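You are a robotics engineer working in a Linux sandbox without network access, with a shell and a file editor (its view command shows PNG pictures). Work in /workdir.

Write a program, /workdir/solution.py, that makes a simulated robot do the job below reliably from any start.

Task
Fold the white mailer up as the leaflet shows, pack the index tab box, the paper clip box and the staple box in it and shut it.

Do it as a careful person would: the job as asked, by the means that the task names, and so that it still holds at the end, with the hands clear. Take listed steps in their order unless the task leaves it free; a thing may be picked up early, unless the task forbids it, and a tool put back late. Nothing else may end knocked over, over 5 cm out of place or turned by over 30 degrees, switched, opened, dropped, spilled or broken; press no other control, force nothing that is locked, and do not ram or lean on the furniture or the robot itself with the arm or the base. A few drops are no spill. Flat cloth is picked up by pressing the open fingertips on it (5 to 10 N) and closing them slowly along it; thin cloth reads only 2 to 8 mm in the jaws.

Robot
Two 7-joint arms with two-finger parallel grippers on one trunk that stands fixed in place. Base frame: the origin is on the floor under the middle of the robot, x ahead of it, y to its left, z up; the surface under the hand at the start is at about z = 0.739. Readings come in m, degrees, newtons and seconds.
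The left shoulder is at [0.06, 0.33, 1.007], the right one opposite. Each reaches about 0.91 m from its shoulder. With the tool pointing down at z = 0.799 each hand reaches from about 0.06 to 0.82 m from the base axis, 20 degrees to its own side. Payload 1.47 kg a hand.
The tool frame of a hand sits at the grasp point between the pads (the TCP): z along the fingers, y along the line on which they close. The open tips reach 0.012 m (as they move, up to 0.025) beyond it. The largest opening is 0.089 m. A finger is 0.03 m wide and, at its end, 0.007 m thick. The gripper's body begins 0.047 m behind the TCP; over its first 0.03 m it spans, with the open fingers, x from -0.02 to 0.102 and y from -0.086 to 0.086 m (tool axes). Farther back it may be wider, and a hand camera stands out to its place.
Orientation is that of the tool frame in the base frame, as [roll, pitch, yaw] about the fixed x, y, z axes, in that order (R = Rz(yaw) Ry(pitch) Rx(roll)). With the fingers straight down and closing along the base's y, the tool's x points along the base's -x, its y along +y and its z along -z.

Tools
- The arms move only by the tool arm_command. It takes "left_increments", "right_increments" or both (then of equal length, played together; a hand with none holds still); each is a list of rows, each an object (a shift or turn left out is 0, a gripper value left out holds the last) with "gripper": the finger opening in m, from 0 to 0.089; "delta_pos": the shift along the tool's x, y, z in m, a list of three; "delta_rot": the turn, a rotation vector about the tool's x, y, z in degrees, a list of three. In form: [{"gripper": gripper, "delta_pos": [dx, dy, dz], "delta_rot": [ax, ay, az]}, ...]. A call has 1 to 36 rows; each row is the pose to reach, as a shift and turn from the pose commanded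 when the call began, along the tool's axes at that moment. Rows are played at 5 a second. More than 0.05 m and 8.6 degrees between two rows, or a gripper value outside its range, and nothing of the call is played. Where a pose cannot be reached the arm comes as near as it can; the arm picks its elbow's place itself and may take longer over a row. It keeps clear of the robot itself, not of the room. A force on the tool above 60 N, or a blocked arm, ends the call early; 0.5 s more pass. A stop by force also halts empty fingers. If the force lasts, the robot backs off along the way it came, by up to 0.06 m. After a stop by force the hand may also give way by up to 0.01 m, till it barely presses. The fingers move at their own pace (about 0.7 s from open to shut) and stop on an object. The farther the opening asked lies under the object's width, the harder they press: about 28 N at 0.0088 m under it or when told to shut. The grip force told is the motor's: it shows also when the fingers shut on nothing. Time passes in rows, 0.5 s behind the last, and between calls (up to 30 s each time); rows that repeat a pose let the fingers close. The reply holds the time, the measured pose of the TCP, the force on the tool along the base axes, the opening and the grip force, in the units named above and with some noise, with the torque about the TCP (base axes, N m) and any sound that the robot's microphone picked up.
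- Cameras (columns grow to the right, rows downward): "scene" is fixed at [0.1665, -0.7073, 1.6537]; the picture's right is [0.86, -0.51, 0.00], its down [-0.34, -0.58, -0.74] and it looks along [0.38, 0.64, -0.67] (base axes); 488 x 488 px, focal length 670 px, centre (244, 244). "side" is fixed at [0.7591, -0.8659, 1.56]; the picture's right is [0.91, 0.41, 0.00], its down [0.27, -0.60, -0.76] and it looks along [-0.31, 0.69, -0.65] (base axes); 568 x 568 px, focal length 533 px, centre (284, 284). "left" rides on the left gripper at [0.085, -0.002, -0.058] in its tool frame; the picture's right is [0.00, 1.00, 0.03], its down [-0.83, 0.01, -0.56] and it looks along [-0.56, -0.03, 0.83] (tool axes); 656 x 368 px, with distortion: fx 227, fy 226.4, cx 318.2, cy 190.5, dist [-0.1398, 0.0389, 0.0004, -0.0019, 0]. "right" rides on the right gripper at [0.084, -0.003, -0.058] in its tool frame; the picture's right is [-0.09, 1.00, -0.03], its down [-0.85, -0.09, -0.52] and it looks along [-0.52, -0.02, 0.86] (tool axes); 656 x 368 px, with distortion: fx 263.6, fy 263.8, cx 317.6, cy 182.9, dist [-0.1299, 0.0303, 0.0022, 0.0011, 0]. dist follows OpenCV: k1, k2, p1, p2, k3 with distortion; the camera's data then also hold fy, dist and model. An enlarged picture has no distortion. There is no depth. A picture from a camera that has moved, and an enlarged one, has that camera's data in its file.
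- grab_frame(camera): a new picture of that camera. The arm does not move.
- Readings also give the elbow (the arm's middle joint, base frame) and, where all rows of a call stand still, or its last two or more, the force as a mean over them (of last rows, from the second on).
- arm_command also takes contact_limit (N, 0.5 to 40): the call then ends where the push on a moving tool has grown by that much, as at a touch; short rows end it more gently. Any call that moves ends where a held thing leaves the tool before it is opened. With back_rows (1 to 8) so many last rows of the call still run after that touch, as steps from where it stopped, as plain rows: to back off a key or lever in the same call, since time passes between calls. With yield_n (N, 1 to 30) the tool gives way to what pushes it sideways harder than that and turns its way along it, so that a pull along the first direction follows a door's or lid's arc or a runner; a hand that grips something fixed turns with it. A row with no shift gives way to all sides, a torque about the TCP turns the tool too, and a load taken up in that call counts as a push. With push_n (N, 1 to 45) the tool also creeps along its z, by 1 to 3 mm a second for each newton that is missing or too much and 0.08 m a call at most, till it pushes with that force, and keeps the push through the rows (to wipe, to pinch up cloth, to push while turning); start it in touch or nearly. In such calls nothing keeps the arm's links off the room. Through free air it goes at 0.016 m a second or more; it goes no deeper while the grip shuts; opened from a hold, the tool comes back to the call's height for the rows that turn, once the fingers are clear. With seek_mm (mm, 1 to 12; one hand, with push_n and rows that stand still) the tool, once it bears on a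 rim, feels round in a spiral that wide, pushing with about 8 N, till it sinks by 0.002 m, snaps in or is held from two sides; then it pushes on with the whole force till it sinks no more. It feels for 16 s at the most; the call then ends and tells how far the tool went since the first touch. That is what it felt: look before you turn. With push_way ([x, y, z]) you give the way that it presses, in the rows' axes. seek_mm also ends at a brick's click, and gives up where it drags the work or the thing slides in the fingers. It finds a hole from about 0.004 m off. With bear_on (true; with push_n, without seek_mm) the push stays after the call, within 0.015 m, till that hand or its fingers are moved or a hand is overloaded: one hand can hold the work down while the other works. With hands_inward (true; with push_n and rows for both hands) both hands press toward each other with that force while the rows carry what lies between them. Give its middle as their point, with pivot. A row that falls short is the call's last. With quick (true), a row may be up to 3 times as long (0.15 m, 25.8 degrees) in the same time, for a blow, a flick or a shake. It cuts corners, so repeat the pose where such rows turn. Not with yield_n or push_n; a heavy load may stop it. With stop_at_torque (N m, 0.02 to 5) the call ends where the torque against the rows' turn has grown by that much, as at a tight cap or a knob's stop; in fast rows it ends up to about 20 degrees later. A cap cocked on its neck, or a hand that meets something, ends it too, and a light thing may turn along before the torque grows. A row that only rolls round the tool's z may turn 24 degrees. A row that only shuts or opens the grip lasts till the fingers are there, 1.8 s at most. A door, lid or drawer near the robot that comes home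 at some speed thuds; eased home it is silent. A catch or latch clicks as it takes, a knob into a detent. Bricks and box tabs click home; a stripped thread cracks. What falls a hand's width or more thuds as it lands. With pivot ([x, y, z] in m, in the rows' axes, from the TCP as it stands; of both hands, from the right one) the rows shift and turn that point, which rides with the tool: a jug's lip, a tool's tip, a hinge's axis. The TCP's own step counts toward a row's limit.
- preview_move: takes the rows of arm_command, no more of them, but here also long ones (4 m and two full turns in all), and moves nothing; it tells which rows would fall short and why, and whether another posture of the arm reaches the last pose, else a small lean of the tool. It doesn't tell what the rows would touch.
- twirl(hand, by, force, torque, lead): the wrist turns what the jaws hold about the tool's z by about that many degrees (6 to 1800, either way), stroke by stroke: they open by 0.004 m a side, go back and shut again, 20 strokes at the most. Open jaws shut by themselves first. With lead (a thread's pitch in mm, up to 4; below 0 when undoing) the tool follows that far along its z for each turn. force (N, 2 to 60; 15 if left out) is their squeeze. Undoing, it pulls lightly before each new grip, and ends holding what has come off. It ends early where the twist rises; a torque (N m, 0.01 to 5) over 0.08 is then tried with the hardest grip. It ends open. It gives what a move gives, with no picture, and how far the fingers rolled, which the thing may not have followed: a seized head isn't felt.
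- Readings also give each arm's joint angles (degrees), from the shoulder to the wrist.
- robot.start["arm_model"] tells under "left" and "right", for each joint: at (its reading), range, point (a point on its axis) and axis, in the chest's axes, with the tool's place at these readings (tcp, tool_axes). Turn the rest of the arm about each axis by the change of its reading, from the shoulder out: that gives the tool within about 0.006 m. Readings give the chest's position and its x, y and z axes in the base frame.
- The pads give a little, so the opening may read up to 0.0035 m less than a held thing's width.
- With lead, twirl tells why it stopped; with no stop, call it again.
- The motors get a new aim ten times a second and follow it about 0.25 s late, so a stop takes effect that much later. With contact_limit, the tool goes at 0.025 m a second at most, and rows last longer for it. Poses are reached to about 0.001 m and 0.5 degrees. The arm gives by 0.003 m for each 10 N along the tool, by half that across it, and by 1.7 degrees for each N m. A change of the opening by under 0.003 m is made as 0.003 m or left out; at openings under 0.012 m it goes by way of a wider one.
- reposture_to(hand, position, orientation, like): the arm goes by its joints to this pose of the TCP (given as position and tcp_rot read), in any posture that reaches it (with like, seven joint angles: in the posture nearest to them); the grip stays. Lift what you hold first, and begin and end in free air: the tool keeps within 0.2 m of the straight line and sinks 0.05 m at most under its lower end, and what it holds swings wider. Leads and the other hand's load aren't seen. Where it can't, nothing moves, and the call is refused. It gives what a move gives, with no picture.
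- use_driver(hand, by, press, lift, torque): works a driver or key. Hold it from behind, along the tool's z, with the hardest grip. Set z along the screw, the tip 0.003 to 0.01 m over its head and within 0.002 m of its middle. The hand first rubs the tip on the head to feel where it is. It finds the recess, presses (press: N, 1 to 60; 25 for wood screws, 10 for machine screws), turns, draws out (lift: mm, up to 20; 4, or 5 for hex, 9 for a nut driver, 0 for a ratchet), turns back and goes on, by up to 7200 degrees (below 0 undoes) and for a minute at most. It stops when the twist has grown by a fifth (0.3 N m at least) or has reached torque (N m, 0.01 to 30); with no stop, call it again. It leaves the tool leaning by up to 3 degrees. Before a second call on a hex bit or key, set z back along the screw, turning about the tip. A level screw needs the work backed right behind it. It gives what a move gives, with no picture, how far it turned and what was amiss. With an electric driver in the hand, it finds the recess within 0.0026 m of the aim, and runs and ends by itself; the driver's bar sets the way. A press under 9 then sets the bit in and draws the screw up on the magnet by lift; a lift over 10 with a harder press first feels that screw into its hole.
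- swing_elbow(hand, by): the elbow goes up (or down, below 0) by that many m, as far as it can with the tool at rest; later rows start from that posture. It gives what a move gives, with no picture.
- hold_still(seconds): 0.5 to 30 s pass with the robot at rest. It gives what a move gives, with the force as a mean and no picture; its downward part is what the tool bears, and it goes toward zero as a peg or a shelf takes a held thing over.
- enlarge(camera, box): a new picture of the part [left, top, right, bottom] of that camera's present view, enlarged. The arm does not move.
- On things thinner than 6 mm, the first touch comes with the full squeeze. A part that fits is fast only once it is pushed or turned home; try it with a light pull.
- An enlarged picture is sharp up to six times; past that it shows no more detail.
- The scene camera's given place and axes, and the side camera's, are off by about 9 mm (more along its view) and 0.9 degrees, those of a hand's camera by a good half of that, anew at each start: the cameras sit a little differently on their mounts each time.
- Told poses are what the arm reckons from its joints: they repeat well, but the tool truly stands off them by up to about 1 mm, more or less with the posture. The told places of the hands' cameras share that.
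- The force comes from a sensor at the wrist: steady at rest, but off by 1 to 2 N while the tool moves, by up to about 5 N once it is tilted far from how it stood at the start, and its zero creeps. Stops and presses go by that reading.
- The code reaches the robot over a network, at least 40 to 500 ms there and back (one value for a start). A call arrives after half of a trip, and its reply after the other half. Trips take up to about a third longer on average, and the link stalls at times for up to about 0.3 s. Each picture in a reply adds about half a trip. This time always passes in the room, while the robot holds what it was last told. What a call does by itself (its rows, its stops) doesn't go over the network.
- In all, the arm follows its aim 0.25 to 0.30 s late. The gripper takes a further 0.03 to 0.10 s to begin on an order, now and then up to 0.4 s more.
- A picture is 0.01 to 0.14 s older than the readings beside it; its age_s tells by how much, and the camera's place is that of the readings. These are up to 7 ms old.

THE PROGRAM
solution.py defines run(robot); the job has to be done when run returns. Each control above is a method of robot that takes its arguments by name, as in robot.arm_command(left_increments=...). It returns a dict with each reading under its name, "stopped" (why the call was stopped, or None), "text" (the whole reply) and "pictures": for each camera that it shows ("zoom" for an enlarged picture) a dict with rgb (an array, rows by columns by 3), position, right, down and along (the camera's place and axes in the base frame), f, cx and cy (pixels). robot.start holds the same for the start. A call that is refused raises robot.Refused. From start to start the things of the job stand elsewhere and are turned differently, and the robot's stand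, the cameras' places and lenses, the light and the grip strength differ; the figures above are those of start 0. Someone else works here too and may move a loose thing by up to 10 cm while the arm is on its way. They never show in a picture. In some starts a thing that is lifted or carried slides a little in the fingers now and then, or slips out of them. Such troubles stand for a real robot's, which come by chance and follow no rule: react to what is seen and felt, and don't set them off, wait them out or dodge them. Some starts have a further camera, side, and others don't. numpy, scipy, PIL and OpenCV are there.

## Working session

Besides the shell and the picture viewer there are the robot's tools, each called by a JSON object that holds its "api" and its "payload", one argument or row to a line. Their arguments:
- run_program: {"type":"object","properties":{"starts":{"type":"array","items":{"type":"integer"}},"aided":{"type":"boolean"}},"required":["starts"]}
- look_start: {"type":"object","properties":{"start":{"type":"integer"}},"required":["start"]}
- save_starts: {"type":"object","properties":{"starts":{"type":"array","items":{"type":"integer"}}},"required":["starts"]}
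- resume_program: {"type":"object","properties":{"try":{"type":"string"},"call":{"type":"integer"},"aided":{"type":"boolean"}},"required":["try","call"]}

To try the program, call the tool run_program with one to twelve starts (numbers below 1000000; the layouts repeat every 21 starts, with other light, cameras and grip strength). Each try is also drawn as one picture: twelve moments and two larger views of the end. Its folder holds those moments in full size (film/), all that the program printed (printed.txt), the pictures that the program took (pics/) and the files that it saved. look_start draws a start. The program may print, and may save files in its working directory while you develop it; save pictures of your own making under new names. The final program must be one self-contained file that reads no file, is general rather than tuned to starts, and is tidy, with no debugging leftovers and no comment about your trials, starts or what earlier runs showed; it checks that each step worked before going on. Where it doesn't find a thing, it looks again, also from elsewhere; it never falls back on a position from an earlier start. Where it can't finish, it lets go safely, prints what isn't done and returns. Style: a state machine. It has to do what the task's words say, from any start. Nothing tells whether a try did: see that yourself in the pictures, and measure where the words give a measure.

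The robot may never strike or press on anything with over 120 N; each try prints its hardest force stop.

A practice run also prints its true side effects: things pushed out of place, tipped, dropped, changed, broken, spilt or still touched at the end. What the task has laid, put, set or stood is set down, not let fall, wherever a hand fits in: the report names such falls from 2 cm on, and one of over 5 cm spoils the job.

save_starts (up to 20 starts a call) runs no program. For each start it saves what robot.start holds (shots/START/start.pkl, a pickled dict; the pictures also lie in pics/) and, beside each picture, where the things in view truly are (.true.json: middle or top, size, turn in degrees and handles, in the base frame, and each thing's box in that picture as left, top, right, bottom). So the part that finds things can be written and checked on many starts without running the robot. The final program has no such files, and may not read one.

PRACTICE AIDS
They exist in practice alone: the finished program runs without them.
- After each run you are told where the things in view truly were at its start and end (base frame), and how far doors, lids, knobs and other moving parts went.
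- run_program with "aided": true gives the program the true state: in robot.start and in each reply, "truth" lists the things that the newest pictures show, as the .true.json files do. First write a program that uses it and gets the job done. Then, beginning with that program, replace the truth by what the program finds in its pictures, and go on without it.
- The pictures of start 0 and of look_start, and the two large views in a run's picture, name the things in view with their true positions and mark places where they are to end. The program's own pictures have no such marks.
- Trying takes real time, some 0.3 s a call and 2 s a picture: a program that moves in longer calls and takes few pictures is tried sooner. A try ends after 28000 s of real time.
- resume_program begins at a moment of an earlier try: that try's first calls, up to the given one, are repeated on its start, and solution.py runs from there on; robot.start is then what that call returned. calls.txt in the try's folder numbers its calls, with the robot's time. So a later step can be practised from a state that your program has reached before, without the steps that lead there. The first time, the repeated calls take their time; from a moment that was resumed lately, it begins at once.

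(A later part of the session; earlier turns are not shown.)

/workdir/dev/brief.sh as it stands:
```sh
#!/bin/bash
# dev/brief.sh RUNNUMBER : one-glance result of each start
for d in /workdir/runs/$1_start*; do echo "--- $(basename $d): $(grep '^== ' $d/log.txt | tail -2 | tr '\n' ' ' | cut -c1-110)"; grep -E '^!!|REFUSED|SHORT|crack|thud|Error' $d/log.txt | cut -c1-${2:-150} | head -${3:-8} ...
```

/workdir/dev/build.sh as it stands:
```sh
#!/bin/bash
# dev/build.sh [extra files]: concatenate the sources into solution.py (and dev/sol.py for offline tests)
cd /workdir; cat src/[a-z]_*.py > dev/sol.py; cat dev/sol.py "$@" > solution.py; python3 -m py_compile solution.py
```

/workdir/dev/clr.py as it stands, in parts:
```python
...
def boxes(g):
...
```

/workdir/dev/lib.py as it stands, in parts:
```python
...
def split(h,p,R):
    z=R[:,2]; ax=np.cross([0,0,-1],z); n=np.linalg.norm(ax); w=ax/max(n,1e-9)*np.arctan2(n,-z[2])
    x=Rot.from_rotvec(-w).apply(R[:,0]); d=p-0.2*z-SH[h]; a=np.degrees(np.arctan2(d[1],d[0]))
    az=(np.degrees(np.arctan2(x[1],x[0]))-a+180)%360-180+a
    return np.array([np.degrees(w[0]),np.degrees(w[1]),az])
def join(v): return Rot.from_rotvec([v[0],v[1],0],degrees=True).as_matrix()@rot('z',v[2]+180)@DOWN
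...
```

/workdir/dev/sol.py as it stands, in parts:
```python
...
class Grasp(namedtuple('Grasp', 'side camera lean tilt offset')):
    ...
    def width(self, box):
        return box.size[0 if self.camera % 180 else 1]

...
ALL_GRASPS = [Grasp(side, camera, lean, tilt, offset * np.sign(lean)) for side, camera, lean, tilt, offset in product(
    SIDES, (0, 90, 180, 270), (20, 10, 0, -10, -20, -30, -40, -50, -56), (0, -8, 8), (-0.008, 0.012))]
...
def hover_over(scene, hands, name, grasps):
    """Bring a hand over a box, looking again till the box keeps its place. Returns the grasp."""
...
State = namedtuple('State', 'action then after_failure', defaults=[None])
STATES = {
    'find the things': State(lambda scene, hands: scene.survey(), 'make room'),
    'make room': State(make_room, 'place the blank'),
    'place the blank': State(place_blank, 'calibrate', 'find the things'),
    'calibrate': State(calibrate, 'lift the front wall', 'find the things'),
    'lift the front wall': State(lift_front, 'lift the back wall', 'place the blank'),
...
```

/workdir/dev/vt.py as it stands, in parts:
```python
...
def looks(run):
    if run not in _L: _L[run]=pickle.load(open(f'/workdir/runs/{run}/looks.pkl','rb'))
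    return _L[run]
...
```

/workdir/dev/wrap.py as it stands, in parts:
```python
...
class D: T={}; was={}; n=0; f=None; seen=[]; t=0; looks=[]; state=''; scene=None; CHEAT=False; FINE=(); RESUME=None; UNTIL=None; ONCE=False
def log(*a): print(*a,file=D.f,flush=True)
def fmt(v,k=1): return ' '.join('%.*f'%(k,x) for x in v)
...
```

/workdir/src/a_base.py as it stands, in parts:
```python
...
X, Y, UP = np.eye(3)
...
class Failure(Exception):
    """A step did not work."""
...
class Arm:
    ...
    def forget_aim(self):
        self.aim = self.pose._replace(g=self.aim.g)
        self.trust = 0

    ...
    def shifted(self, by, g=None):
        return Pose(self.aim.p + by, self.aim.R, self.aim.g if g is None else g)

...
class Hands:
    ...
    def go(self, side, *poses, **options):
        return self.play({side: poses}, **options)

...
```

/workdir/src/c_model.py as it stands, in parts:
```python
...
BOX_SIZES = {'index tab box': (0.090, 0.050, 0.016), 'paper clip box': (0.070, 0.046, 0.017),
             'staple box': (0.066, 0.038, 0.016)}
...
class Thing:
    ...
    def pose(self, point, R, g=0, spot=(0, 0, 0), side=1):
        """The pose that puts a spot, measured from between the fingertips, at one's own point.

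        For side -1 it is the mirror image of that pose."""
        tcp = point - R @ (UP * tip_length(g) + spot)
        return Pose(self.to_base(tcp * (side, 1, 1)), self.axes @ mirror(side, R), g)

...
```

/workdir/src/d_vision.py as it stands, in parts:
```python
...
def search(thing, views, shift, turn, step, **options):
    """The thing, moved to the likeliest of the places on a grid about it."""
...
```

```bash
cd /workdir; grep -A16 "box.* index" runs/079_start4/log.txt | cut -c1-150 | head -24; for s in 5 7; do echo "--- $s"; sed -n '/== lift the back/,$p' runs/079_start$s/log.txt | grep -E "pry|feel" | tail -11 | cut -c1-130; done; echo; sed -n '/== lift the back/,/== fold the back/p' runs/079_start0/log.txt | grep -E "pry|feel" | tail -9 | cut -c1-130
```

```text
  box4 index True 0.94 855 -114 732 err(-0.6 0.2) -0.7 size 0.6 -0.3 0.0
#21 t=43 pick_up R(172.1 -175.5 35.4) F(1 -0 2) o69.2  |
#22 t=45 pick_up R(170.5 -175.3 11.7) F(0 0 0) o69.2  |
  box5 index True 0.95 855 -114 732 err(-0.9 0.1) -0.6 size 0.6 -0.3 0.0
#24 t=47 pick_up R(171.7 -176.6 8.1) F(-0 -0 0) o50.2  |
#25 t=49 pick_up R(171.8 -176.6 8.0) F(-0 0 -0) o49.0  |
#26 t=51 pick_up R(171.9 -176.6 8.1) F(-0 -0 0) o48.3  |
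#27 t=53 pick_up R(171.8 -176.7 8.0) F(-0 0 -0) o47.1 heard: crack stopped in row 3 (right hand): the held thing left the tool |
#28 t=54 pick_up R(174.0 -176.1 12.2) F(-0 0 0) o47.1  |
#29 t=56 pick_up R(174.5 -176.1 11.9) F(-0 -0 0) o46.4  |
#30 t=57 pick_up R(174.5 -176.3 11.8) F(-0 -0 0) o45.2/1  |
#31 t=59 pick_up R(174.5 -176.3 11.8) F(-0 -0 0) o45.2/2  |
#32 t=60 pick_up R(173.8 -176.1 46.9) F(-1 0 0) o44.5  | ind(852 -114 741 y179 t0)
#33 t=63 park R(-34.6 -217.0 47.2) F(-1 -0 -0) o47.1  |
#34 t=64 set_down R(-33.2 -216.8 19.8) F(-0 -0 -0) o47.1  |
#35 t=67 set_down R(-33.7 -216.6 8.0) F(-0 -0 0) o47.1 stopped in row 9 (right hand): TOUCH |
#36 t=68 set_down R(-34.6 -215.8 9.6) F(-0 0 -0) o59.3  |
#37 t=69 park R(-34.9 -216.0 73.8) F(-0 0 -0) o59.3  |
  box6 index True 0.95 850 -112 732 err(-1.8 1.6) 0.3 size -5.7 -3.8 0.0
#39 t=72 rise R(-34.9 -216.1 162.4) F(0 0 -0) o59.3  |
#40 t=73 hover_over L(65.8 522.4 243.3) F(-0 -0 0)  |
#41 t=75 unwind R(150.4 -166.1 194.5) F(-0 0 0) o59.3  |
#42 t=76 unwind R(149.2 -166.0 196.0) F(-0 -0 -0) o67.3  |
#43 t=78 hover_over R(170.2 -172.0 70.1) F(-0 -1 1) o67.3  |
--- 5
#170 t=230 feel_desk R(90.0 178.0 2.5) F(0 -0 -0) o79.9  |
#171 t=231 feel_desk R(89.7 178.9 2.2) F(0 -0 0) o79.9  |
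#172 t=232 feel_desk R(90.0 177.9 2.1) F(-1 -1 2) o79.9/1  |
#173 t=233 pry R(89.9 171.0 1.8) F(1 4 1) o80.7/2  |
#174 t=234 pry R(88.6 169.5 1.9) F(1 7 2) o81.5/4  | x=525
#175 t=234 pry R(88.3 168.9 1.7) F(-0 8 1) o81.5/5  |
#176 t=235 pry R(87.5 168.7 5.9) F(0 7 0) o81.3/4  |
#177 t=237 pry R(89.0 162.7 37.6) F(0 7 0) o81.5/4  | x=527 back=7 w+=6 lid=8
#178 t=238 pry R(88.1 147.8 62.0) F(0 -1 0) o79.9  | yaw=88 back=-0 w+=-0 lid=0
#179 t=240 pry R(93.4 103.9 115.6) F(0 -0 -0) o79.9  |
#180 t=242 pry R(90.5 176.1 90.2) F(0 -0 -0) o79.9  |
--- 7
#148 t=198 feel_desk R(89.5 178.8 3.0) F(0 -0 0) o79.6  |
#149 t=198 feel_desk R(89.2 178.9 2.0) F(0 -0 0) o79.6  |
#150 t=199 feel_desk R(89.6 178.7 2.0) F(-0 1 2) o80.1/1  |
#151 t=200 pry R(89.3 171.3 2.0) F(0 5 2) o80.9/3  |
#152 t=201 pry R(87.7 168.8 1.7) F(-0 8 2) o81.1/4  | x=550
#153 t=202 pry R(87.4 168.3 1.4) F(-2 8 4) o81.1/5  |
#154 t=203 pry R(86.8 168.0 4.7) F(-1 8 -0) o80.9/3  | x=552
#155 t=204 pry R(87.6 163.1 36.4) F(-1 8 1) o80.9/4  | lid=8 back=8 w+=2
#156 t=205 pry R(88.2 153.4 61.3) F(-0 7 1) o80.9/3  | lid=14 back=14 w+=6
#157 t=207 pry R(92.1 105.6 117.9) F(1 0 -1) o79.6  | lid=-1 back=4 w+=0
#158 t=208 pry R(88.9 179.6 90.8) F(-0 -0 -1) o79.6  |

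#152 t=206 feel_desk R(91.2 178.1 2.1) F(0 0 2) o80.1  |
#153 t=206 pry R(90.5 170.6 1.7) F(1 5 3) o80.8/4  |
#154 t=207 pry R(90.1 170.1 1.7) F(2 9 3) o81.6/6  |
#155 t=208 pry R(90.0 170.1 1.7) F(2 9 3) o81.6/6  |
#156 t=209 pry R(89.5 169.8 5.4) F(1 8 1) o81.3/4  |
#157 t=211 pry R(89.1 164.4 37.2) F(-0 8 1) o81.3/4  | x=536 back=8 lid=9
#158 t=212 pry R(90.3 155.1 62.2) F(-0 8 2) o81.3/4  | w+=2 back=14 lid=15
#159 t=213 pry R(94.0 109.0 120.5) F(-0 5 4) o80.8/3  | back=40 lid=18
#160 t=215 pry R(90.7 180.7 91.7) F(0 -0 0) o79.6  | back=12 lid=3
```

```bash
cd /workdir && cat > dev/grips.py <<'EOF'
import sys,glob,pickle,re
for d in sorted(sum((glob.glob('/workdir/runs/%s_*'%a) for a in sys.argv[2:]),[])):
    try: L=pickle.load(open(d+'/looks.pkl','rb'))
    except Exception: continue
    T={}
    for l in L:
        for k,v in l['T'].items(): T.setdefault(k,v)
    name=None; seq=[]
    for line in list(open(d+'/log.txt'))+['end']:
        m=re.match(r'  box\d+ (\w+)',line)
        if m: name=m.group(1); continue
        if ' pick_up' in line: seq.append(re.search(r' o(\S+)',line).group(1)+('!' if 'crack' in line else ''))
        elif seq:
            t=[v for k,v in T.items() if k.startswith(name) and k.endswith('box')]
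            if re.match(sys.argv[1],name): print(d.split('/')[-1],name,t and ['%.1f'%(x*1000) for x in t[0]['size']],' '.join(seq[2:]))
            seq=[]
EOF
python3 dev/grips.py . 068 078 079; grep -E "o[0-9]" runs/065_start12/log.txt | cut -c1-110 | head -24; echo; grep -E "o[0-9]" runs/066_start3/log.txt | cut -c1-110 | head -16
```

```text
068_start1 index ['95.0', '53.0', '16.0'] 52.8 52.8 52.8/4 52.8/5 52.8/4
068_start1 paper ['67.0', '44.0', '18.0'] 45.1 44.0 44.0/18 44.0/19 44.0/19
068_start12 index ['97.0', '54.0', '15.0'] 54.7 54.1 53.6/1 52.8/3 52.8/3
068_start9 paper ['74.0', '49.0', '17.0'] 49.9 49.2 49.2/1 48.8/4 48.8/4
078_start9 index ['86.0', '48.0', '17.0'] 48.3 48.1 47.6/2 47.6/4 47.6/4
078_start9 paper ['74.0', '49.0', '17.0'] 49.2 48.8/1 48.8/2 48.8/2
078_start9 stapl ['68.0', '39.0', '17.0'] 40.0 39.1 39.1/1 38.9/4 38.9/4
079_start0 index ['90.0', '50.0', '16.0'] 50.8 50.0 50.0/2 49.6/4 49.6/5
079_start0 paper ['76.0', '50.0', '18.0'] 50.3 49.6/1 49.6/2 49.6/3
079_start0 index ['90.0', '50.0', '16.0'] 50.8 50.0 50.0/1 49.6/5 49.6/5
079_start0 paper ['76.0', '50.0', '18.0'] 50.3 49.6 49.6/18 49.6/18 49.6/19
079_start0 stapl ['64.0', '37.0', '15.0'] 37.2 36.7/2 36.7/3 36.7/2
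079_start12 index ['97.0', '54.0', '15.0'] 54.7 54.1 53.6/2 52.8/4 52.5/4
079_start12 paper ['73.0', '48.0', '17.0'] 48.3 48.0/2 48.0/18 48.0/18
079_start2 index ['84.0', '46.0', '16.0'] 47.1 46.5/1 46.5/2 46.5/2
079_start2 stapl ['69.0', '40.0', '15.0'] 40.3 40.0/1 39.7/4 39.7/4
079_start4 index ['87.0', '49.0', '16.0'] 50.2 49.0 48.3 47.1! 47.1 46.4 45.2/1 45.2/2 44.5
079_start4 index ['87.0', '49.0', '16.0'] 50.2 49.0 47.9 47.1 46.0 45.2/1 52.8
079_start5 index ['87.0', '48.0', '16.0'] 50.0 48.9 48.3/1 48.3/4 48.3/3
079_start5 stapl ['64.0', '37.0', '16.0'] 38.1 36.7 36.7/2 36.7/5 36.7/5
079_start7 index ['92.0', '51.0', '15.0'] 51.5 51.2/1 51.2/2 51.2/2
079_start7 paper ['74.0', '49.0', '17.0'] 49.7 48.9/1 48.4/2 48.4/2
grep: runs/065_start12/log.txt: No such file or directory
grep: runs/066_start3/log.txt: No such file or directory
```

```bash
cd /workdir && for r in 063_start12 064_start3 065_start12 066_start3; do echo $r; head -c 900 runs/$r/printed.txt | cut -c1-200; done; python3 - <<'EOF'
import pickle,cv2,numpy as np
L=pickle.load(open('runs/079_start4/looks.pkl','rb'))
a=[cv2.imdecode(L[i]['views'][0][0]['rgb'],1)[...,::-1] for i in (5,8)]
cv2.imwrite('/tmp/a.png',np.hstack(a)); print(L[5]['T']['index tab box']); print(L[8]['T']['index tab box']); print(np.round(L[5]['views'][0][2][1][1],2))
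EOF
```

```text
063_start12
55 55.2 0.1 [-0.1, 0.0, 0.1] False None
54 54.1 0.1 [0.0, -0.1, -0.3] False None
53 53.6 1.0 [0.0, -0.1, 0.2] False None
52 52.8 3.1 [0.0, 0.1, 0.2] False None
51 52.5 4.1 [-0.3, -0.3, 0.2] False None
50 49.9 0.0 [-0.2, -0.4, -0.5] True stopped in row 2 (right hand): the held thing left the tool; the commanded pose is now the measured one
064_start3
49 48.8 0.0 False; 48 48.8 1.5 False; 47 48.4 4.4 False; 46 48.4 4.8 False; 45 48.0 7.4 False; 44 48.0 10.8 False; 43 48.0 13.4 False; 42 48.0 15.5 False; 40 46.4 16.8 False; 38 44.8 17.8 False; 0 43.
065_start12

z [0.8523, -0.2845, 0.7676]
53 53.6 0.9 False; 52 52.8 3.4 False; 51 52.5 4.2 False; 50 50.4 1.4 False; 49 48.8 0.0 True; 
066_start3

 0 0 0.005: 48.4 3.7; 48.4 8.1; 48.0 11.2; 48.0 13.0; 
 15 0 0: 48.8 3.0; 48.4 8.1; 48.0 10.7; 48.0 13.5; 
 30 0 0: 48.4 2.8; 48.0 8.0; 48.0 10.8; 48.0 13.2; 
 30 0.02 0: 48.4 3.5; 48.4 7.6; 48.0 10.3; 48.0 13.6; 
 -30 -0.02 0: 48.4 3.1; 48.4 7.8; 48.0 10.9; 48.0 12.9; 
 -30 -0.02 0.003: 48.4 3.3; 48.4 8.4; 48.0 10.4; 48.0 13.2; 
 -45 -0.02 0: 48.8 2.8; 48.4 7.8; 48.0 10.6; 48.0 13.7; 
{'name': 'index tab box', 'centre': [0.856, -0.114, 0.741], 'size': [0.087, 0.049, 0.016], 'yaw': 180.0, 'tilt': 0, 'foot_top_z': [0.733, 0.749]}
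{'name': 'index tab box', 'centre': [0.852, -0.114, 0.741], 'size': [0.087, 0.049, 0.016], 'yaw': 179.0, 'tilt': 0, 'foot_top_z': [0.733, 0.749]}
[[ 0.87 -0.01  0.49]
 [-0.01 -1.   -0.01]
 [ 0.49  0.01 -0.87]]
```

View /tmp/a.png

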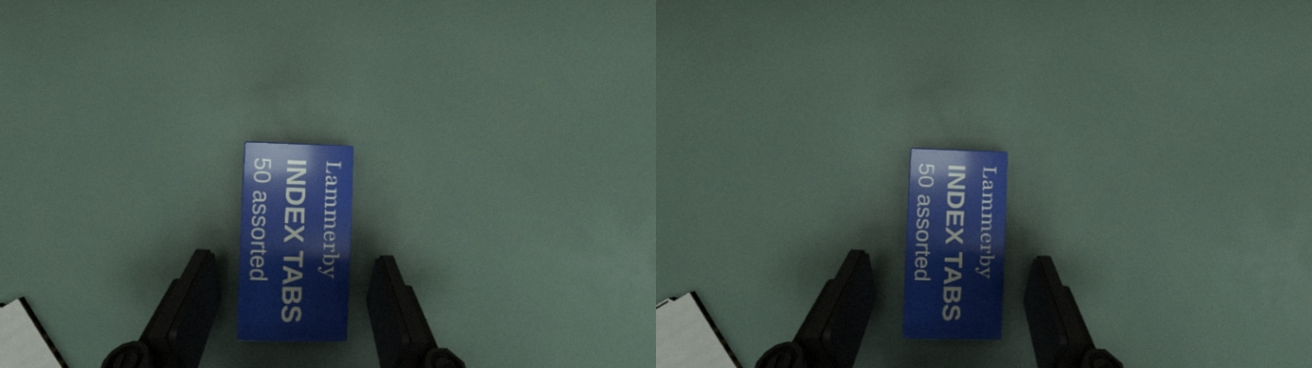

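```bash
cd /workdir && cat > /tmp/exp.py <<'EOF'
D.ONCE=True; D.RESUME=('079_start4','make room')
def exp(scene,hands):
    out=open('exp.txt','w')
    for name in ('staple box','paper clip box'):
        grasp=hover_over(scene,hands,name,ALL_GRASPS); box=scene.boxes[name]; arm=hands[grasp.side]
        hands.go(grasp.side,grasp.pose(box,.022),step=.01)
        print(name,D.T[name]['size'],grasp,file=out)
        w=D.T[name]['size'][0 if grasp.camera%180 else 1]
        for pre in (.0031,.006,.015):
            print('pre',pre,end=': ',file=out)
            for under in (0,.0004,.0008,.0012,.0016,.002,.0025,.003,.004,.005,.0016,.0008):
                g=w-under
                hands.go(grasp.side,*[arm.shifted(0,w+.006)]*2,*[arm.shifted(0,g+pre)]*2,*[arm.shifted(0,g)]*2)
                print('%.1f>%.1f/%.1f'%(g*1e3,arm.pose.g*1e3,arm.squeeze),end=' ',file=out)
            print(hands.heard,file=out,flush=True)
        hands.go(grasp.side,*[arm.shifted(0,w+.02)]*2)
    raise Failure('stop')
STATES['make room']=State(exp,None)
EOF
dev/build.sh dev/wrap.py /tmp/exp.py
```

```text
(no output)
```

{"api": "resume_program", "payload": {
  "try": "079_start4",
  "call": 15,
  "aided": true
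}}

```text
start 4: the program ran to its end; ended at 229 s after 87 calls; force stops 0; side effects: the hand isn't clear of kit clips; picture: runs/080_start4/film.png
truly, at the start (base frame, m): white mailer middle [0.602, -0.057, 0.734], turned 32.0 degrees; index tab box middle [0.856, -0.114, 0.741], turned 180.0 degrees; white mailer inside top [0.6, -0.053, 0.736], turned 32.0 degrees; paper clip box middle [0.651, 0.346, 0.74], turned -43.0 degrees; staple box middle [0.561, -0.268, 0.74], turned 118.0 degrees; white mailer tuck flap middle [0.468, 0.157, 0.734], turned to -0.0 degrees (shut 90.0, open 0.0); white mailer lid middle [0.511, 0.088, 0.734], turned to -0.0 degrees (shut 90.0, open 0.0); white mailer left front ear middle [0.551, -0.189, 0.734], turned to -0.0 degrees (shut 90.0, open 0.0); white mailer right lid wing middle [0.6, 0.145, 0.734], turned to 0.0 degrees (shut 90.0, open 0.0); white mailer left lid wing middle [0.421, 0.032, 0.734], turned to 0.0 degrees (shut 90.0, open 0.0); white mailer left inner wall middle [0.435, -0.162, 0.734], turned to 0.0 degrees (shut 90.0, open 0.0); white mailer left wall top middle [0.465, -0.143, 0.734], turned to 0.0 degrees (shut 90.0, open 0.0); white mailer left outer wall middle [0.495, -0.124, 0.734], turned to -0.0 degrees (shut 90.0, open 0.0); white mailer back wall middle [0.556, 0.017, 0.734], turned to -0.0 degrees (shut 90.0, open 0.0); white mailer right back ear middle [0.653, 0.076, 0.734], turned to 0.0 degrees (shut 90.0, open 0.0); white mailer front wall middle [0.648, -0.13, 0.734], turned to 0.0 degrees (shut 90.0, open 0.0)
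truly, at the end (base frame, m): white mailer middle [0.602, -0.057, 0.734], turned 32.0 degrees; index tab box middle [0.856, -0.114, 0.741], turned 180.0 degrees; white mailer inside top [0.6, -0.053, 0.736], turned 32.0 degrees; paper clip box middle [0.652, 0.347, 0.74], turned -43.0 degrees; staple box middle [0.561, -0.268, 0.74], turned 117.0 degrees; mailer leaflet middle [0.854, 0.352, 0.865], turned -86.0 degrees; white mailer right lid wing middle [0.6, 0.145, 0.734], turned to 0.0 degrees (shut 90.0, open 0.0); white mailer tuck flap middle [0.468, 0.157, 0.734], turned to -0.0 degrees (shut 90.0, open 0.0); white mailer right back ear middle [0.653, 0.076, 0.734], turned to 0.0 degrees (shut 90.0, open 0.0); white mailer lid middle [0.511, 0.088, 0.734], turned to -0.0 degrees (shut 90.0, open 0.0); white mailer right inner wall middle [0.769, 0.048, 0.734], turned to 0.0 degrees (shut 90.0, open 0.0); white mailer right wall top middle [0.739, 0.029, 0.734], turned to 0.0 degrees (shut 90.0, open 0.0); white mailer right outer wall middle [0.709, 0.01, 0.734], turned to -0.0 degrees (shut 90.0, open 0.0); white mailer back wall middle [0.556, 0.017, 0.734], turned to -0.0 degrees (shut 90.0, open 0.0); white mailer left inner wall middle [0.435, -0.162, 0.734], turned to 0.0 degrees (shut 90.0, open 0.0); white mailer left front ear middle [0.551, -0.189, 0.734], turned to -0.0 degrees (shut 90.0, open 0.0)
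truly, parts that move: white mailer tuck flap turns from 90 (shut) to 0 (open) degrees: -0 at the start, -0 to -0 on the way, -0 at the end; white mailer lid turns from 90 (shut) to 0 (open) degrees: -0 at the start, -0 to -0 on the way, -0 at the end; white mailer left front ear turns from 90 (shut) to 0 (open) degrees: -0 at the start, -0 to -0 on the way, -0 at the end; white mailer right lid wing turns from 90 (shut) to 0 (open) degrees: 0 at the start, 0 to 0 on the way, 0 at the end; white mailer left lid wing turns from 90 (shut) to 0 (open) degrees: 0 at the start, 0 to 0 on the way, 0 at the end; white mailer left inner wall turns from 90 (shut) to 0 (open) degrees: 0 at the start, 0 to 0 on the way, 0 at the end; white mailer left wall top turns from 90 (shut) to 0 (open) degrees: 0 at the start, 0 to 0 on the way, 0 at the end; white mailer left outer wall turns from 90 (shut) to 0 (open) degrees: -0 at the start, -0 to -0 on the way, -0 at the end
```

```bash
cd /workdir && cat runs/080*/exp.txt; tail -3 runs/080*/log.txt | cut -c1-300
```

```text
staple box [0.061, 0.035, 0.015] Grasp(side=-1, camera=180, lean=0, tilt=0, offset=np.float64(-0.0))
pre 0.0031: 35.0>35.3/0.7 34.6>35.3/1.8 34.2>35.0/2.3 33.8>35.0/2.7 33.4>35.0/2.6 33.0>35.0/4.9 32.5>35.0/4.8 32.0>35.0/5.0 31.0>34.6/10.0 30.0>34.6/12.1 33.4>35.0/4.6 34.2>35.3/1.4 
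pre 0.006: 35.0>35.3/0.5 34.6>35.3/1.2 34.2>35.0/2.1 33.8>35.0/2.9 33.4>35.0/2.5 33.0>35.0/4.5 32.5>35.0/5.4 32.0>35.0/5.2 31.0>35.0/7.9 30.0>34.6/10.2 33.4>35.0/4.3 34.2>35.3/1.0 
pre 0.015: 35.0>35.3/0.2 34.6>35.3/1.6 34.2>35.0/2.3 33.8>35.0/2.7 33.4>35.0/3.0 33.0>35.0/4.4 32.5>35.0/5.3 32.0>35.0/5.7 31.0>35.0/8.1 30.0>34.6/10.4 33.4>35.0/4.4 34.2>35.3/2.0 
paper clip box [0.071, 0.047, 0.016] Grasp(side=1, camera=180, lean=0, tilt=0, offset=np.float64(-0.0))
pre 0.0031: 47.0>47.1/0.1 46.6>47.1/0.0 46.2>46.4/0.6 45.8>46.4/2.4 45.4>46.4/27.2 45.0>46.4/17.9 44.5>46.4/18.1 44.0>46.4/17.3 43.0>46.4/17.3 42.0>46.4/18.0 45.4>46.4/27.2 46.2>46.4/0.2 
pre 0.006: 47.0>46.4/0.0 46.6>46.4/0.0 46.2>46.4/0.1 45.8>46.4/2.5 45.4>46.4/26.7 45.0>46.4/18.1 44.5>46.4/17.6 44.0>46.4/17.7 43.0>46.4/17.7 42.0>46.4/18.8 45.4>46.4/26.9 46.2>46.4/0.1 
pre 0.015: 47.0>46.4/0.0 46.6>46.4/0.0 46.2>46.4/0.1 45.8>46.4/2.6 45.4>46.4/2.8 45.0>46.4/18.0 44.5>46.4/18.3 44.0>46.4/17.9 43.0>46.4/18.3 42.0>46.4/16.5 45.4>46.4/27.0 46.2>46.4/0.1 
#102 t=229 exp L(257.6 315.3 8.4) F(-1 -1 0) o66.5  |
!! FAILURE make room : stop
== time 229 real 193 cpu 2
```

```bash
cd /workdir; cat > /tmp/exp.py <<'EOF'
D.ONCE=True
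def exp(scene,hands):
    out=open('exp.txt','w')
    for name in BOX_SIZES:
        grasp=hover_over(scene,hands,name,ALL_GRASPS); box=scene.boxes[name]; arm=hands[grasp.side]; s=grasp.side
        hands.go(s,grasp.pose(box,.022,.022),step=.01); hands.go(s,arm.aim); off=arm.pose.p-arm.aim.p; arm.forget_aim()
        hands.go(s,grasp.pose(box,.022),step=.01)
        w=grasp.width(box); hands.heard=''; lifted=False
        print(name[:5],D.T[name]['size'][1],'%.1f'%(w*1e3),tuple(grasp)[:4],'off',fmt(off*1e3),end=': ',file=out)
        for under in list(np.arange(-.0009,.003,.0003))+[.0035,.004,.005]:
            hands.go(s,*[arm.shifted(0,w-under+more) for more in (.004,0,0)])
            print('%.1f'%arm.squeeze,end=' ',file=out)
            if hands.heard: break
            if arm.squeeze>1.3 and not lifted:
                lifted=True; a=arm.aim; hands.go(s,*[a]*4); f=arm.force[2]; hands.go(s,*[arm.shifted(UP*.008)]*6); print('[o%.1f W%.2f %.1f]'%(arm.pose.g*1e3,f-arm.force[2],arm.squeeze),end=' ',file=out); hands.go(s,a,step=.004)
        print('o%.1f'%(arm.pose.g*1e3),hands.heard,file=out,flush=True)
        hands.go(s,*[arm.shifted(0,w+.02)]*2)
    raise Failure('stop')
STATES['make room']=State(exp,None)
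EOF
dev/build.sh dev/wrap.py /tmp/exp.py
```

```text
(no output)
```

{"api": "run_program", "payload": {
  "starts": [4,12,0,9],
  "aided": true
}}

```text
start 4: the program ran to its end; ended at 174 s after 101 calls; force stops 0; side effects: the hand isn't clear of kit staples; picture: runs/081_start4/film.png
truly, at the start (base frame, m): white mailer middle [0.602, -0.057, 0.734], turned 32.0 degrees; index tab box middle [0.856, -0.114, 0.741], turned 180.0 degrees; white mailer inside top [0.6, -0.053, 0.736], turned 32.0 degrees; paper clip box middle [0.651, 0.346, 0.74], turned -43.0 degrees; staple box middle [0.561, -0.268, 0.74], turned 118.0 degrees; white mailer tuck flap middle [0.468, 0.157, 0.734], turned to -0.0 degrees (shut 90.0, open 0.0); white mailer lid middle [0.511, 0.088, 0.734], turned to -0.0 degrees (shut 90.0, open 0.0); white mailer left front ear middle [0.551, -0.189, 0.734], turned to -0.0 degrees (shut 90.0, open 0.0); white mailer right lid wing middle [0.6, 0.145, 0.734], turned to 0.0 degrees (shut 90.0, open 0.0); white mailer left lid wing middle [0.421, 0.032, 0.734], turned to 0.0 degrees (shut 90.0, open 0.0); white mailer left inner wall middle [0.435, -0.162, 0.734], turned to 0.0 degrees (shut 90.0, open 0.0); white mailer left wall top middle [0.465, -0.143, 0.734], turned to 0.0 degrees (shut 90.0, open 0.0); white mailer left outer wall middle [0.495, -0.124, 0.734], turned to -0.0 degrees (shut 90.0, open 0.0); white mailer back wall middle [0.556, 0.017, 0.734], turned to -0.0 degrees (shut 90.0, open 0.0); white mailer right back ear middle [0.653, 0.076, 0.734], turned to 0.0 degrees (shut 90.0, open 0.0); white mailer front wall middle [0.648, -0.13, 0.734], turned to 0.0 degrees (shut 90.0, open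 0.0)
truly, at the end (base frame, m): white mailer middle [0.602, -0.057, 0.734], turned 32.0 degrees; index tab box middle [0.857, -0.114, 0.741], turned 179.0 degrees; white mailer inside top [0.6, -0.053, 0.736], turned 32.0 degrees; paper clip box middle [0.651, 0.347, 0.74], turned -43.0 degrees; staple box middle [0.561, -0.268, 0.74], turned 118.0 degrees; white mailer left front ear middle [0.551, -0.189, 0.734], turned to -0.0 degrees (shut 90.0, open 0.0); white mailer left wall top middle [0.465, -0.143, 0.734], turned to 0.0 degrees (shut 90.0, open 0.0); white mailer left outer wall middle [0.495, -0.124, 0.734], turned to -0.0 degrees (shut 90.0, open 0.0); white mailer front wall middle [0.648, -0.13, 0.734], turned to 0.0 degrees (shut 90.0, open 0.0); white mailer left inner wall middle [0.435, -0.162, 0.734], turned to 0.0 degrees (shut 90.0, open 0.0); white mailer left back ear middle [0.46, -0.045, 0.734], turned to 0.0 degrees (shut 90.0, open 0.0); white mailer right front ear middle [0.743, -0.068, 0.734], turned to -0.0 degrees (shut 90.0, open 0.0); white mailer back wall middle [0.556, 0.017, 0.734], turned to -0.0 degrees (shut 90.0, open 0.0); white mailer right outer wall middle [0.709, 0.01, 0.734], turned to -0.0 degrees (shut 90.0, open 0.0); white mailer left lid wing middle [0.421, 0.032, 0.734], turned to 0.0 degrees (shut 90.0, open 0.0); white mailer right wall top middle [0.739, 0.029, 0.734], turned to 0.0 degrees (shut 90.0, open 0.0)
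truly, parts that move: white mailer tuck flap turns from 90 (shut) to 0 (open) degrees: -0 at the start, -0 to -0 on the way, -0 at the end; white mailer lid turns from 90 (shut) to 0 (open) degrees: -0 at the start, -0 to -0 on the way, -0 at the end; white mailer left front ear turns from 90 (shut) to 0 (open) degrees: -0 at the start, -0 to -0 on the way, -0 at the end; white mailer right lid wing turns from 90 (shut) to 0 (open) degrees: 0 at the start, 0 to 0 on the way, 0 at the end; white mailer left lid wing turns from 90 (shut) to 0 (open) degrees: 0 at the start, 0 to 0 on the way, 0 at the end; white mailer left inner wall turns from 90 (shut) to 0 (open) degrees: 0 at the start, 0 to 0 on the way, 0 at the end; white mailer left wall top turns from 90 (shut) to 0 (open) degrees: 0 at the start, 0 to 0 on the way, 0 at the end; white mailer left outer wall turns from 90 (shut) to 0 (open) degrees: -0 at the start, -0 to -0 on the way, -0 at the end

start 12: the program ran to its end; ended at 138 s after 84 calls; force stops 0; side effects: kit cards broken; the hand isn't clear of kit staples; picture: runs/081_start12/film.png
truly, at the start (base frame, m): white mailer middle [0.513, 0.039, 0.737], turned -90.0 degrees; index tab box middle [0.878, -0.277, 0.743], turned -166.0 degrees; white mailer inside top [0.517, 0.039, 0.739], turned -90.0 degrees; paper clip box middle [0.651, -0.209, 0.744], turned 108.0 degrees; staple box middle [0.388, 0.296, 0.744], turned -135.0 degrees; white mailer left front ear middle [0.428, 0.153, 0.737], turned to -0.0 degrees (shut 90.0, open 0.0); white mailer left outer wall middle [0.513, 0.165, 0.737], turned to -0.0 degrees (shut 90.0, open 0.0); white mailer left wall top middle [0.513, 0.201, 0.737],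 turned to 0.0 degrees (shut 90.0, open 0.0); white mailer front wall middle [0.427, 0.039, 0.737], turned to 0.0 degrees (shut 90.0, open 0.0); white mailer left inner wall middle [0.513, 0.236, 0.737], turned to 0.0 degrees (shut 90.0, open 0.0); white mailer right inner wall middle [0.513, -0.158, 0.737], turned to 0.0 degrees (shut 90.0, open 0.0); white mailer left back ear middle [0.598, 0.152, 0.737], turned to 0.0 degrees (shut 90.0, open 0.0); white mailer right wall top middle [0.513, -0.123, 0.737], turned to 0.0 degrees (shut 90.0, open 0.0); white mailer back wall middle [0.599, 0.039, 0.737], turned to -0.0 degrees (shut 90.0, open 0.0); white mailer right front ear middle [0.428, -0.075, 0.737], turned to -0.0 degrees (shut 90.0, open 0.0); white mailer right outer wall middle [0.513, -0.087, 0.737], turned to -0.0 degrees (shut 90.0, open 0.0)
truly, at the end (base frame, m): white mailer middle [0.513, 0.039, 0.737], turned -90.0 degrees; index tab box middle [0.879, -0.277, 0.743], turned -166.0 degrees; white mailer inside top [0.517, 0.039, 0.739], turned -90.0 degrees; paper clip box middle [0.65, -0.209, 0.744], turned 107.0 degrees; staple box middle [0.388, 0.296, 0.744], turned -135.0 degrees; white mailer left inner wall middle [0.513, 0.236, 0.737], turned to 0.0 degrees (shut 90.0, open 0.0); white mailer left front ear middle [0.428, 0.153, 0.737], turned to -0.0 degrees (shut 90.0, open 0.0); white mailer left wall top middle [0.513, 0.201, 0.737], turned to 0.0 degrees (shut 90.0, open 0.0); white mailer left outer wall middle [0.513, 0.165, 0.737], turned to -0.0 degrees (shut 90.0, open 0.0); white mailer left back ear middle [0.598, 0.152, 0.737], turned to 0.0 degrees (shut 90.0, open 0.0); white mailer front wall middle [0.427, 0.039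, 0.737], turned to 0.0 degrees (shut 90.0, open 0.0); white mailer left lid wing middle [0.684, 0.145, 0.737], turned to 0.0 degrees (shut 90.0, open 0.0); white mailer back wall middle [0.599, 0.039, 0.737], turned to -0.0 degrees (shut 90.0, open 0.0); white mailer right front ear middle [0.428, -0.075, 0.737], turned to -0.0 degrees (shut 90.0, open 0.0); white mailer right inner wall middle [0.513, -0.158, 0.737], turned to 0.0 degrees (shut 90.0, open 0.0); white mailer lid middle [0.684, 0.039, 0.737], turned to -0.0 degrees (shut 90.0, open 0.0)
truly, parts that move: white mailer left front ear turns from 90 (shut) to 0 (open) degrees: -0 at the start, -0 to -0 on the way, -0 at the end; white mailer left outer wall turns from 90 (shut) to 0 (open) degrees: -0 at the start, -0 to -0 on the way, -0 at the end; white mailer left wall top turns from 90 (shut) to 0 (open) degrees: 0 at the start, 0 to 0 on the way, 0 at the end; white mailer front wall turns from 90 (shut) to 0 (open) degrees: 0 at the start, 0 to 0 on the way, 0 at the end; white mailer left inner wall turns from 90 (shut) to 0 (open) degrees: 0 at the start, 0 to 0 on the way, 0 at the end; white mailer right inner wall turns from 90 (shut) to 0 (open) degrees: 0 at the start, 0 to 0 on the way, 0 at the end; white mailer left back ear turns from 90 (shut) to 0 (open) degrees: 0 at the start, 0 to 0 on the way, 0 at the end; white mailer right wall top turns from 90 (shut) to 0 (open) degrees: 0 at the start, 0 to 0 on the way, 0 at the end

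start 0: the program ran to its end; ended at 156 s after 101 calls; force stops 0; side effects: the hand isn't clear of kit staples; picture: runs/081_start0/film.png
truly, at the start (base frame, m): white mailer middle [0.637, -0.007, 0.741], turned 119.0 degrees; index tab box middle [0.604, -0.235, 0.748], turned 167.0 degrees; white mailer inside top [0.633, -0.009, 0.742], turned 119.0 degrees; paper clip box middle [0.72, -0.268, 0.748], turned 164.0 degrees; staple box middle [0.624, 0.3, 0.747], turned 29.0 degrees; white mailer right inner wall middle [0.543, 0.166, 0.741], turned to 0.0 degrees (shut 90.0, open 0.0); white mailer right wall top middle [0.559, 0.135, 0.741], turned to 0.0 degrees (shut 90.0, open 0.0); white mailer right outer wall middle [0.577, 0.103, 0.741], turned to -0.0 degrees (shut 90.0, open 0.0); white mailer right back ear middle [0.508, 0.052, 0.741], turned to 0.0 degrees (shut 90.0, open 0.0); white mailer right front ear middle [0.657, 0.133, 0.741], turned to -0.0 degrees (shut 90.0, open 0.0); white mailer right lid wing middle [0.436, 0.004, 0.741], turned to 0.0 degrees (shut 90.0, open 0.0); white mailer back wall middle [0.561, -0.049, 0.741], turned to -0.0 degrees (shut 90.0, open 0.0); large slotted disc middle [0.505, -0.788, 0.758], turned -67.0 degrees; white mailer front wall middle [0.713, 0.034, 0.741], turned to 0.0 degrees (shut 90.0, open 0.0); white mailer lid middle [0.486, -0.09, 0.741], turned to -0.0 degrees (shut 90.0, open 0.0); white mailer tuck flap middle [0.415, -0.128, 0.741], turned to -0.0 degrees (shut 90.0, open 0.0)
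truly, at the end (base frame, m): white mailer middle [0.637, -0.007, 0.741], turned 119.0 degrees; index tab box middle [0.604, -0.236, 0.748], turned 167.0 degrees; white mailer inside top [0.633, -0.009, 0.742], turned 119.0 degrees; paper clip box middle [0.72, -0.269, 0.748], turned 164.0 degrees; staple box middle [0.623, 0.301, 0.747], turned 29.0 degrees; white mailer right inner wall middle [0.543, 0.166, 0.741], turned to 0.0 degrees (shut 90.0, open 0.0); white mailer right front ear middle [0.657, 0.133, 0.741], turned to -0.0 degrees (shut 90.0, open 0.0); white mailer right wall top middle [0.559, 0.135, 0.741], turned to 0.0 degrees (shut 90.0, open 0.0); white mailer right outer wall middle [0.577, 0.103, 0.741], turned to -0.0 degrees (shut 90.0, open 0.0); mailer leaflet middle [0.871, 0.37, 0.872], turned -87.0 degrees; white mailer right back ear middle [0.508, 0.052, 0.741], turned to 0.0 degrees (shut 90.0, open 0.0); white mailer front wall middle [0.713, 0.034, 0.741], turned to 0.0 degrees (shut 90.0, open 0.0); white mailer right lid wing middle [0.436, 0.004, 0.741], turned to 0.0 degrees (shut 90.0, open 0.0); white mailer back wall middle [0.561, -0.049, 0.741], turned to -0.0 degrees (shut 90.0, open 0.0); white mailer left lid wing middle [0.537, -0.183, 0.741], turned to 0.0 degrees (shut 90.0, open 0.0); white mailer tuck flap middle [0.415, -0.128, 0.741], turned to -0.0 degrees (shut 90.0, open 0.0)
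truly, parts that move: white mailer right inner wall turns from 90 (shut) to 0 (open) degrees: 0 at the start, 0 to 0 on the way, 0 at the end; white mailer right wall top turns from 90 (shut) to 0 (open) degrees: 0 at the start, 0 to 0 on the way, 0 at the end; white mailer right outer wall turns from 90 (shut) to 0 (open) degrees: -0 at the start, -0 to -0 on the way, -0 at the end; white mailer right back ear turns from 90 (shut) to 0 (open) degrees: 0 at the start, 0 to 0 on the way, 0 at the end; white mailer right front ear turns from 90 (shut) to 0 (open) degrees: -0 at the start, -0 to -0 on the way, -0 at the end; white mailer right lid wing turns from 90 (shut) to 0 (open) degrees: 0 at the start, 0 to 0 on the way, 0 at the end; white mailer back wall turns from 90 (shut) to 0 (open) degrees: -0 at the start, -0 to -0 on the way, -0 at the end; white mailer front wall turns from 90 (shut) to 0 (open) degrees: 0 at the start, 0 to 0 on the way, 0 at the end

start 9: the program ran to its end; ended at 204 s after 103 calls; force stops 0; side effects: the hand isn't clear of kit staples; picture: runs/081_start9/film.png
truly, at the start (base frame, m): white mailer middle [0.578, -0.143, 0.743], turned 47.0 degrees; index tab box middle [0.784, -0.352, 0.749], turned -36.0 degrees; white mailer inside top [0.575, -0.141, 0.744], turned 47.0 degrees; paper clip box middle [0.814, -0.194, 0.75], turned 1.0 degrees; staple box middle [0.688, 0.257, 0.749], turned 69.0 degrees; white mailer right lid wing middle [0.525, 0.051, 0.743], turned to 0.0 degrees (shut 90.0, open 0.0); white mailer tuck flap middle [0.394, 0.03, 0.743], turned to -0.0 degrees (shut 90.0, open 0.0); white mailer lid middle [0.453, -0.026, 0.743], turned to -0.0 degrees (shut 90.0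, open 0.0); white mailer left wall top middle [0.467, -0.261, 0.743], turned to 0.0 degrees (shut 90.0, open 0.0); white mailer left outer wall middle [0.492, -0.235, 0.743], turned to -0.0 degrees (shut 90.0, open 0.0); white mailer right back ear middle [0.594, -0.002, 0.743], turned to 0.0 degrees (shut 90.0, open 0.0); white mailer left inner wall middle [0.443, -0.287, 0.743], turned to 0.0 degrees (shut 90.0, open 0.0); white mailer left back ear middle [0.438, -0.168, 0.743], turned to 0.0 degrees (shut 90.0, open 0.0); white mailer back wall middle [0.515, -0.084, 0.743], turned to -0.0 degrees (shut 90.0, open 0.0); white mailer left front ear middle [0.562, -0.285, 0.743], turned to -0.0 degrees (shut 90.0, open 0.0); white mailer left lid wing middle [0.38, -0.103, 0.743], turned to 0.0 degrees (shut 90.0, open 0.0)
truly, at the end (base frame, m): white mailer middle [0.578, -0.143, 0.743], turned 47.0 degrees; index tab box middle [0.77, -0.411, 0.749], turned -35.0 degrees; white mailer inside top [0.575, -0.141, 0.744], turned 47.0 degrees; paper clip box middle [0.814, -0.193, 0.75], turned 1.0 degrees; staple box middle [0.687, 0.258, 0.749], turned 69.0 degrees; white mailer right inner wall middle [0.713, 0.0, 0.743], turned to 0.0 degrees (shut 90.0, open 0.0); white mailer right lid wing middle [0.525, 0.051, 0.743], turned to 0.0 degrees (shut 90.0, open 0.0); mailer leaflet middle [0.963, 0.27, 0.874], turned -102.0 degrees; white mailer right back ear middle [0.594, -0.002, 0.743], turned to 0.0 degrees (shut 90.0, open 0.0); white mailer right wall top middle [0.689, -0.026, 0.743], turned to 0.0 degrees (shut 90.0, open 0.0); white mailer left inner wall middle [0.443, -0.287, 0.743], turned to 0.0 degrees (shut 90.0, open 0.0); white mailer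 right outer wall middle [0.664, -0.052, 0.743], turned to -0.0 degrees (shut 90.0, open 0.0); white mailer left wall top middle [0.467, -0.261, 0.743], turned to 0.0 degrees (shut 90.0, open 0.0); white mailer left outer wall middle [0.492, -0.235, 0.743], turned to -0.0 degrees (shut 90.0, open 0.0); white mailer left front ear middle [0.562, -0.285, 0.743], turned to -0.0 degrees (shut 90.0, open 0.0); white mailer left back ear middle [0.438, -0.168, 0.743], turned to 0.0 degrees (shut 90.0, open 0.0)
truly, parts that move: white mailer right lid wing turns from 90 (shut) to 0 (open) degrees: 0 at the start, 0 to 0 on the way, 0 at the end; white mailer tuck flap turns from 90 (shut) to 0 (open) degrees: -0 at the start, -0 to -0 on the way, -0 at the end; white mailer lid turns from 90 (shut) to 0 (open) degrees: -0 at the start, -0 to -0 on the way, -0 at the end; white mailer left wall top turns from 90 (shut) to 0 (open) degrees: 0 at the start, 0 to 0 on the way, 0 at the end; white mailer left outer wall turns from 90 (shut) to 0 (open) degrees: -0 at the start, -0 to -0 on the way, -0 at the end; white mailer right back ear turns from 90 (shut) to 0 (open) degrees: 0 at the start, 0 to 0 on the way, 0 at the end; white mailer left inner wall turns from 90 (shut) to 0 (open) degrees: 0 at the start, 0 to 0 on the way, 0 at the end; white mailer left back ear turns from 90 (shut) to 0 (open) degrees: 0 at the start, 0 to 0 on the way, 0 at the end
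```

```bash
cd /workdir && tail -n 5 runs/081*/exp.txt; dev/brief.sh 081 | grep -v crack
```

```text
==> runs/081_start0/exp.txt <==
index 0.05 50.1 (-1, 0, 0, 0) off 0.0 0.5 0.7: 0.0 0.1 0.1 0.0 0.3 2.2 [o50.0 W0.70 1.9] 2.6 2.8 3.7 3.7 5.0 4.9 5.4 7.8 7.6 11.0 o49.6 
paper 0.05 49.3 (-1, 0, 0, 0) off 0.3 -0.3 0.0: 0.1 0.4 1.0 0.4 0.0 2.5 [o49.6 W0.20 2.6] 17.8 18.3 18.0 16.7 17.1 17.1 16.2 16.1 16.8 16.4 o49.6 
stapl 0.037 36.0 (1, 0, 0, 0) off -0.3 -0.2 0.5: 0.0 0.1 1.7 [o36.4 W0.80 1.9] 2.3 2.4 2.4 2.8 5.1 5.2 5.4 5.4 5.3 7.7 10.4 10.0 15.4 o36.0 

==> runs/081_start12/exp.txt <==
index 0.054 51.8 (-1, 0, -30, 0) off -1.4 0.4 -4.3: 0.2 o53.1 : crack
paper 0.048 47.3 (-1, 180, 0, 0) off 0.7 0.2 -0.3: 0.1 0.1 0.0 2.4 [o48.0 W0.60 2.0] 2.8 16.4 15.9 18.2 18.6 16.2 19.0 16.2 17.9 16.6 16.6 21.8 o48.0 
stapl 0.04 39.7 (1, 0, 0, 0) off -0.1 0.4 -0.5: 0.0 0.1 0.1 1.4 [o39.7 W1.00 0.6] 0.4 1.2 2.0 3.1 16.4 0.8 0.5 1.4 2.1 3.6 4.7 8.3 o36.8 

==> runs/081_start4/exp.txt <==
index 0.049 48.7 (-1, 0, -30, 0) off -2.0 -0.5 -4.9: 0.0 0.1 0.0 0.0 0.8 0.6 1.9 [o47.9 W0.30 2.0] 1.5 2.7 2.0 2.3 4.9 5.3 5.3 5.3 9.2 o47.1 
paper 0.047 45.0 (1, 180, 0, 0) off -0.1 0.3 -0.7: 0.7 27.3 [o46.4 W0.50 26.8] 27.3 18.0 16.0 17.4 18.3 18.3 17.9 17.1 18.0 16.6 18.8 16.6 15.6 16.1 o46.4 
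stapl 0.035 34.6 (-1, 180, 0, 0) off 0.2 0.2 0.0: 0.5 0.0 1.9 [o35.3 W0.40 1.5] 1.2 2.7 2.4 3.0 3.8 3.3 4.8 5.6 5.5 5.3 7.4 10.2 11.4 o34.6 

==> runs/081_start9/exp.txt <==
index 0.048 47.9 (-1, 180, -10, 0) off 0.2 0.7 -1.0: 0.0 0.1 0.1 0.1 0.9 0.8 2.0 [o48.1 W0.40 1.9] 1.9 3.7 2.0 4.8 4.6 5.8 5.8 7.5 10.1 o47.6 
paper 0.049 48.9 (-1, 0, -10, 0) off -0.3 -0.3 -0.3: 0.2 0.3 0.0 0.0 0.2 2.0 [o48.8 W0.60 1.1] 1.5 1.8 2.3 3.5 4.3 3.8 3.8 3.9 20.4 20.0 o48.8 
stapl 0.039 38.5 (1, 0, 0, 0) off -0.0 0.1 0.5: 0.2 0.1 0.8 1.2 1.8 [o39.1 W0.80 2.0] 3.8 2.6 4.3 5.3 4.4 4.1 5.5 5.5 8.2 8.9 11.7 o38.9 
--- 081_start0: == make room call 15 t=21 == time 156 real 173 cpu 12 
!! FAILURE make room : stop
--- 081_start12: == make room call 15 t=23 == time 138 real 152 cpu 11 
!! FAILURE make room : stop
--- 081_start4: == make room call 15 t=24 == time 174 real 189 cpu 12 
!! FAILURE make room : stop
--- 081_start9: == make room call 15 t=24 == time 204 real 221 cpu 12 
!! FAILURE make room : stop
```

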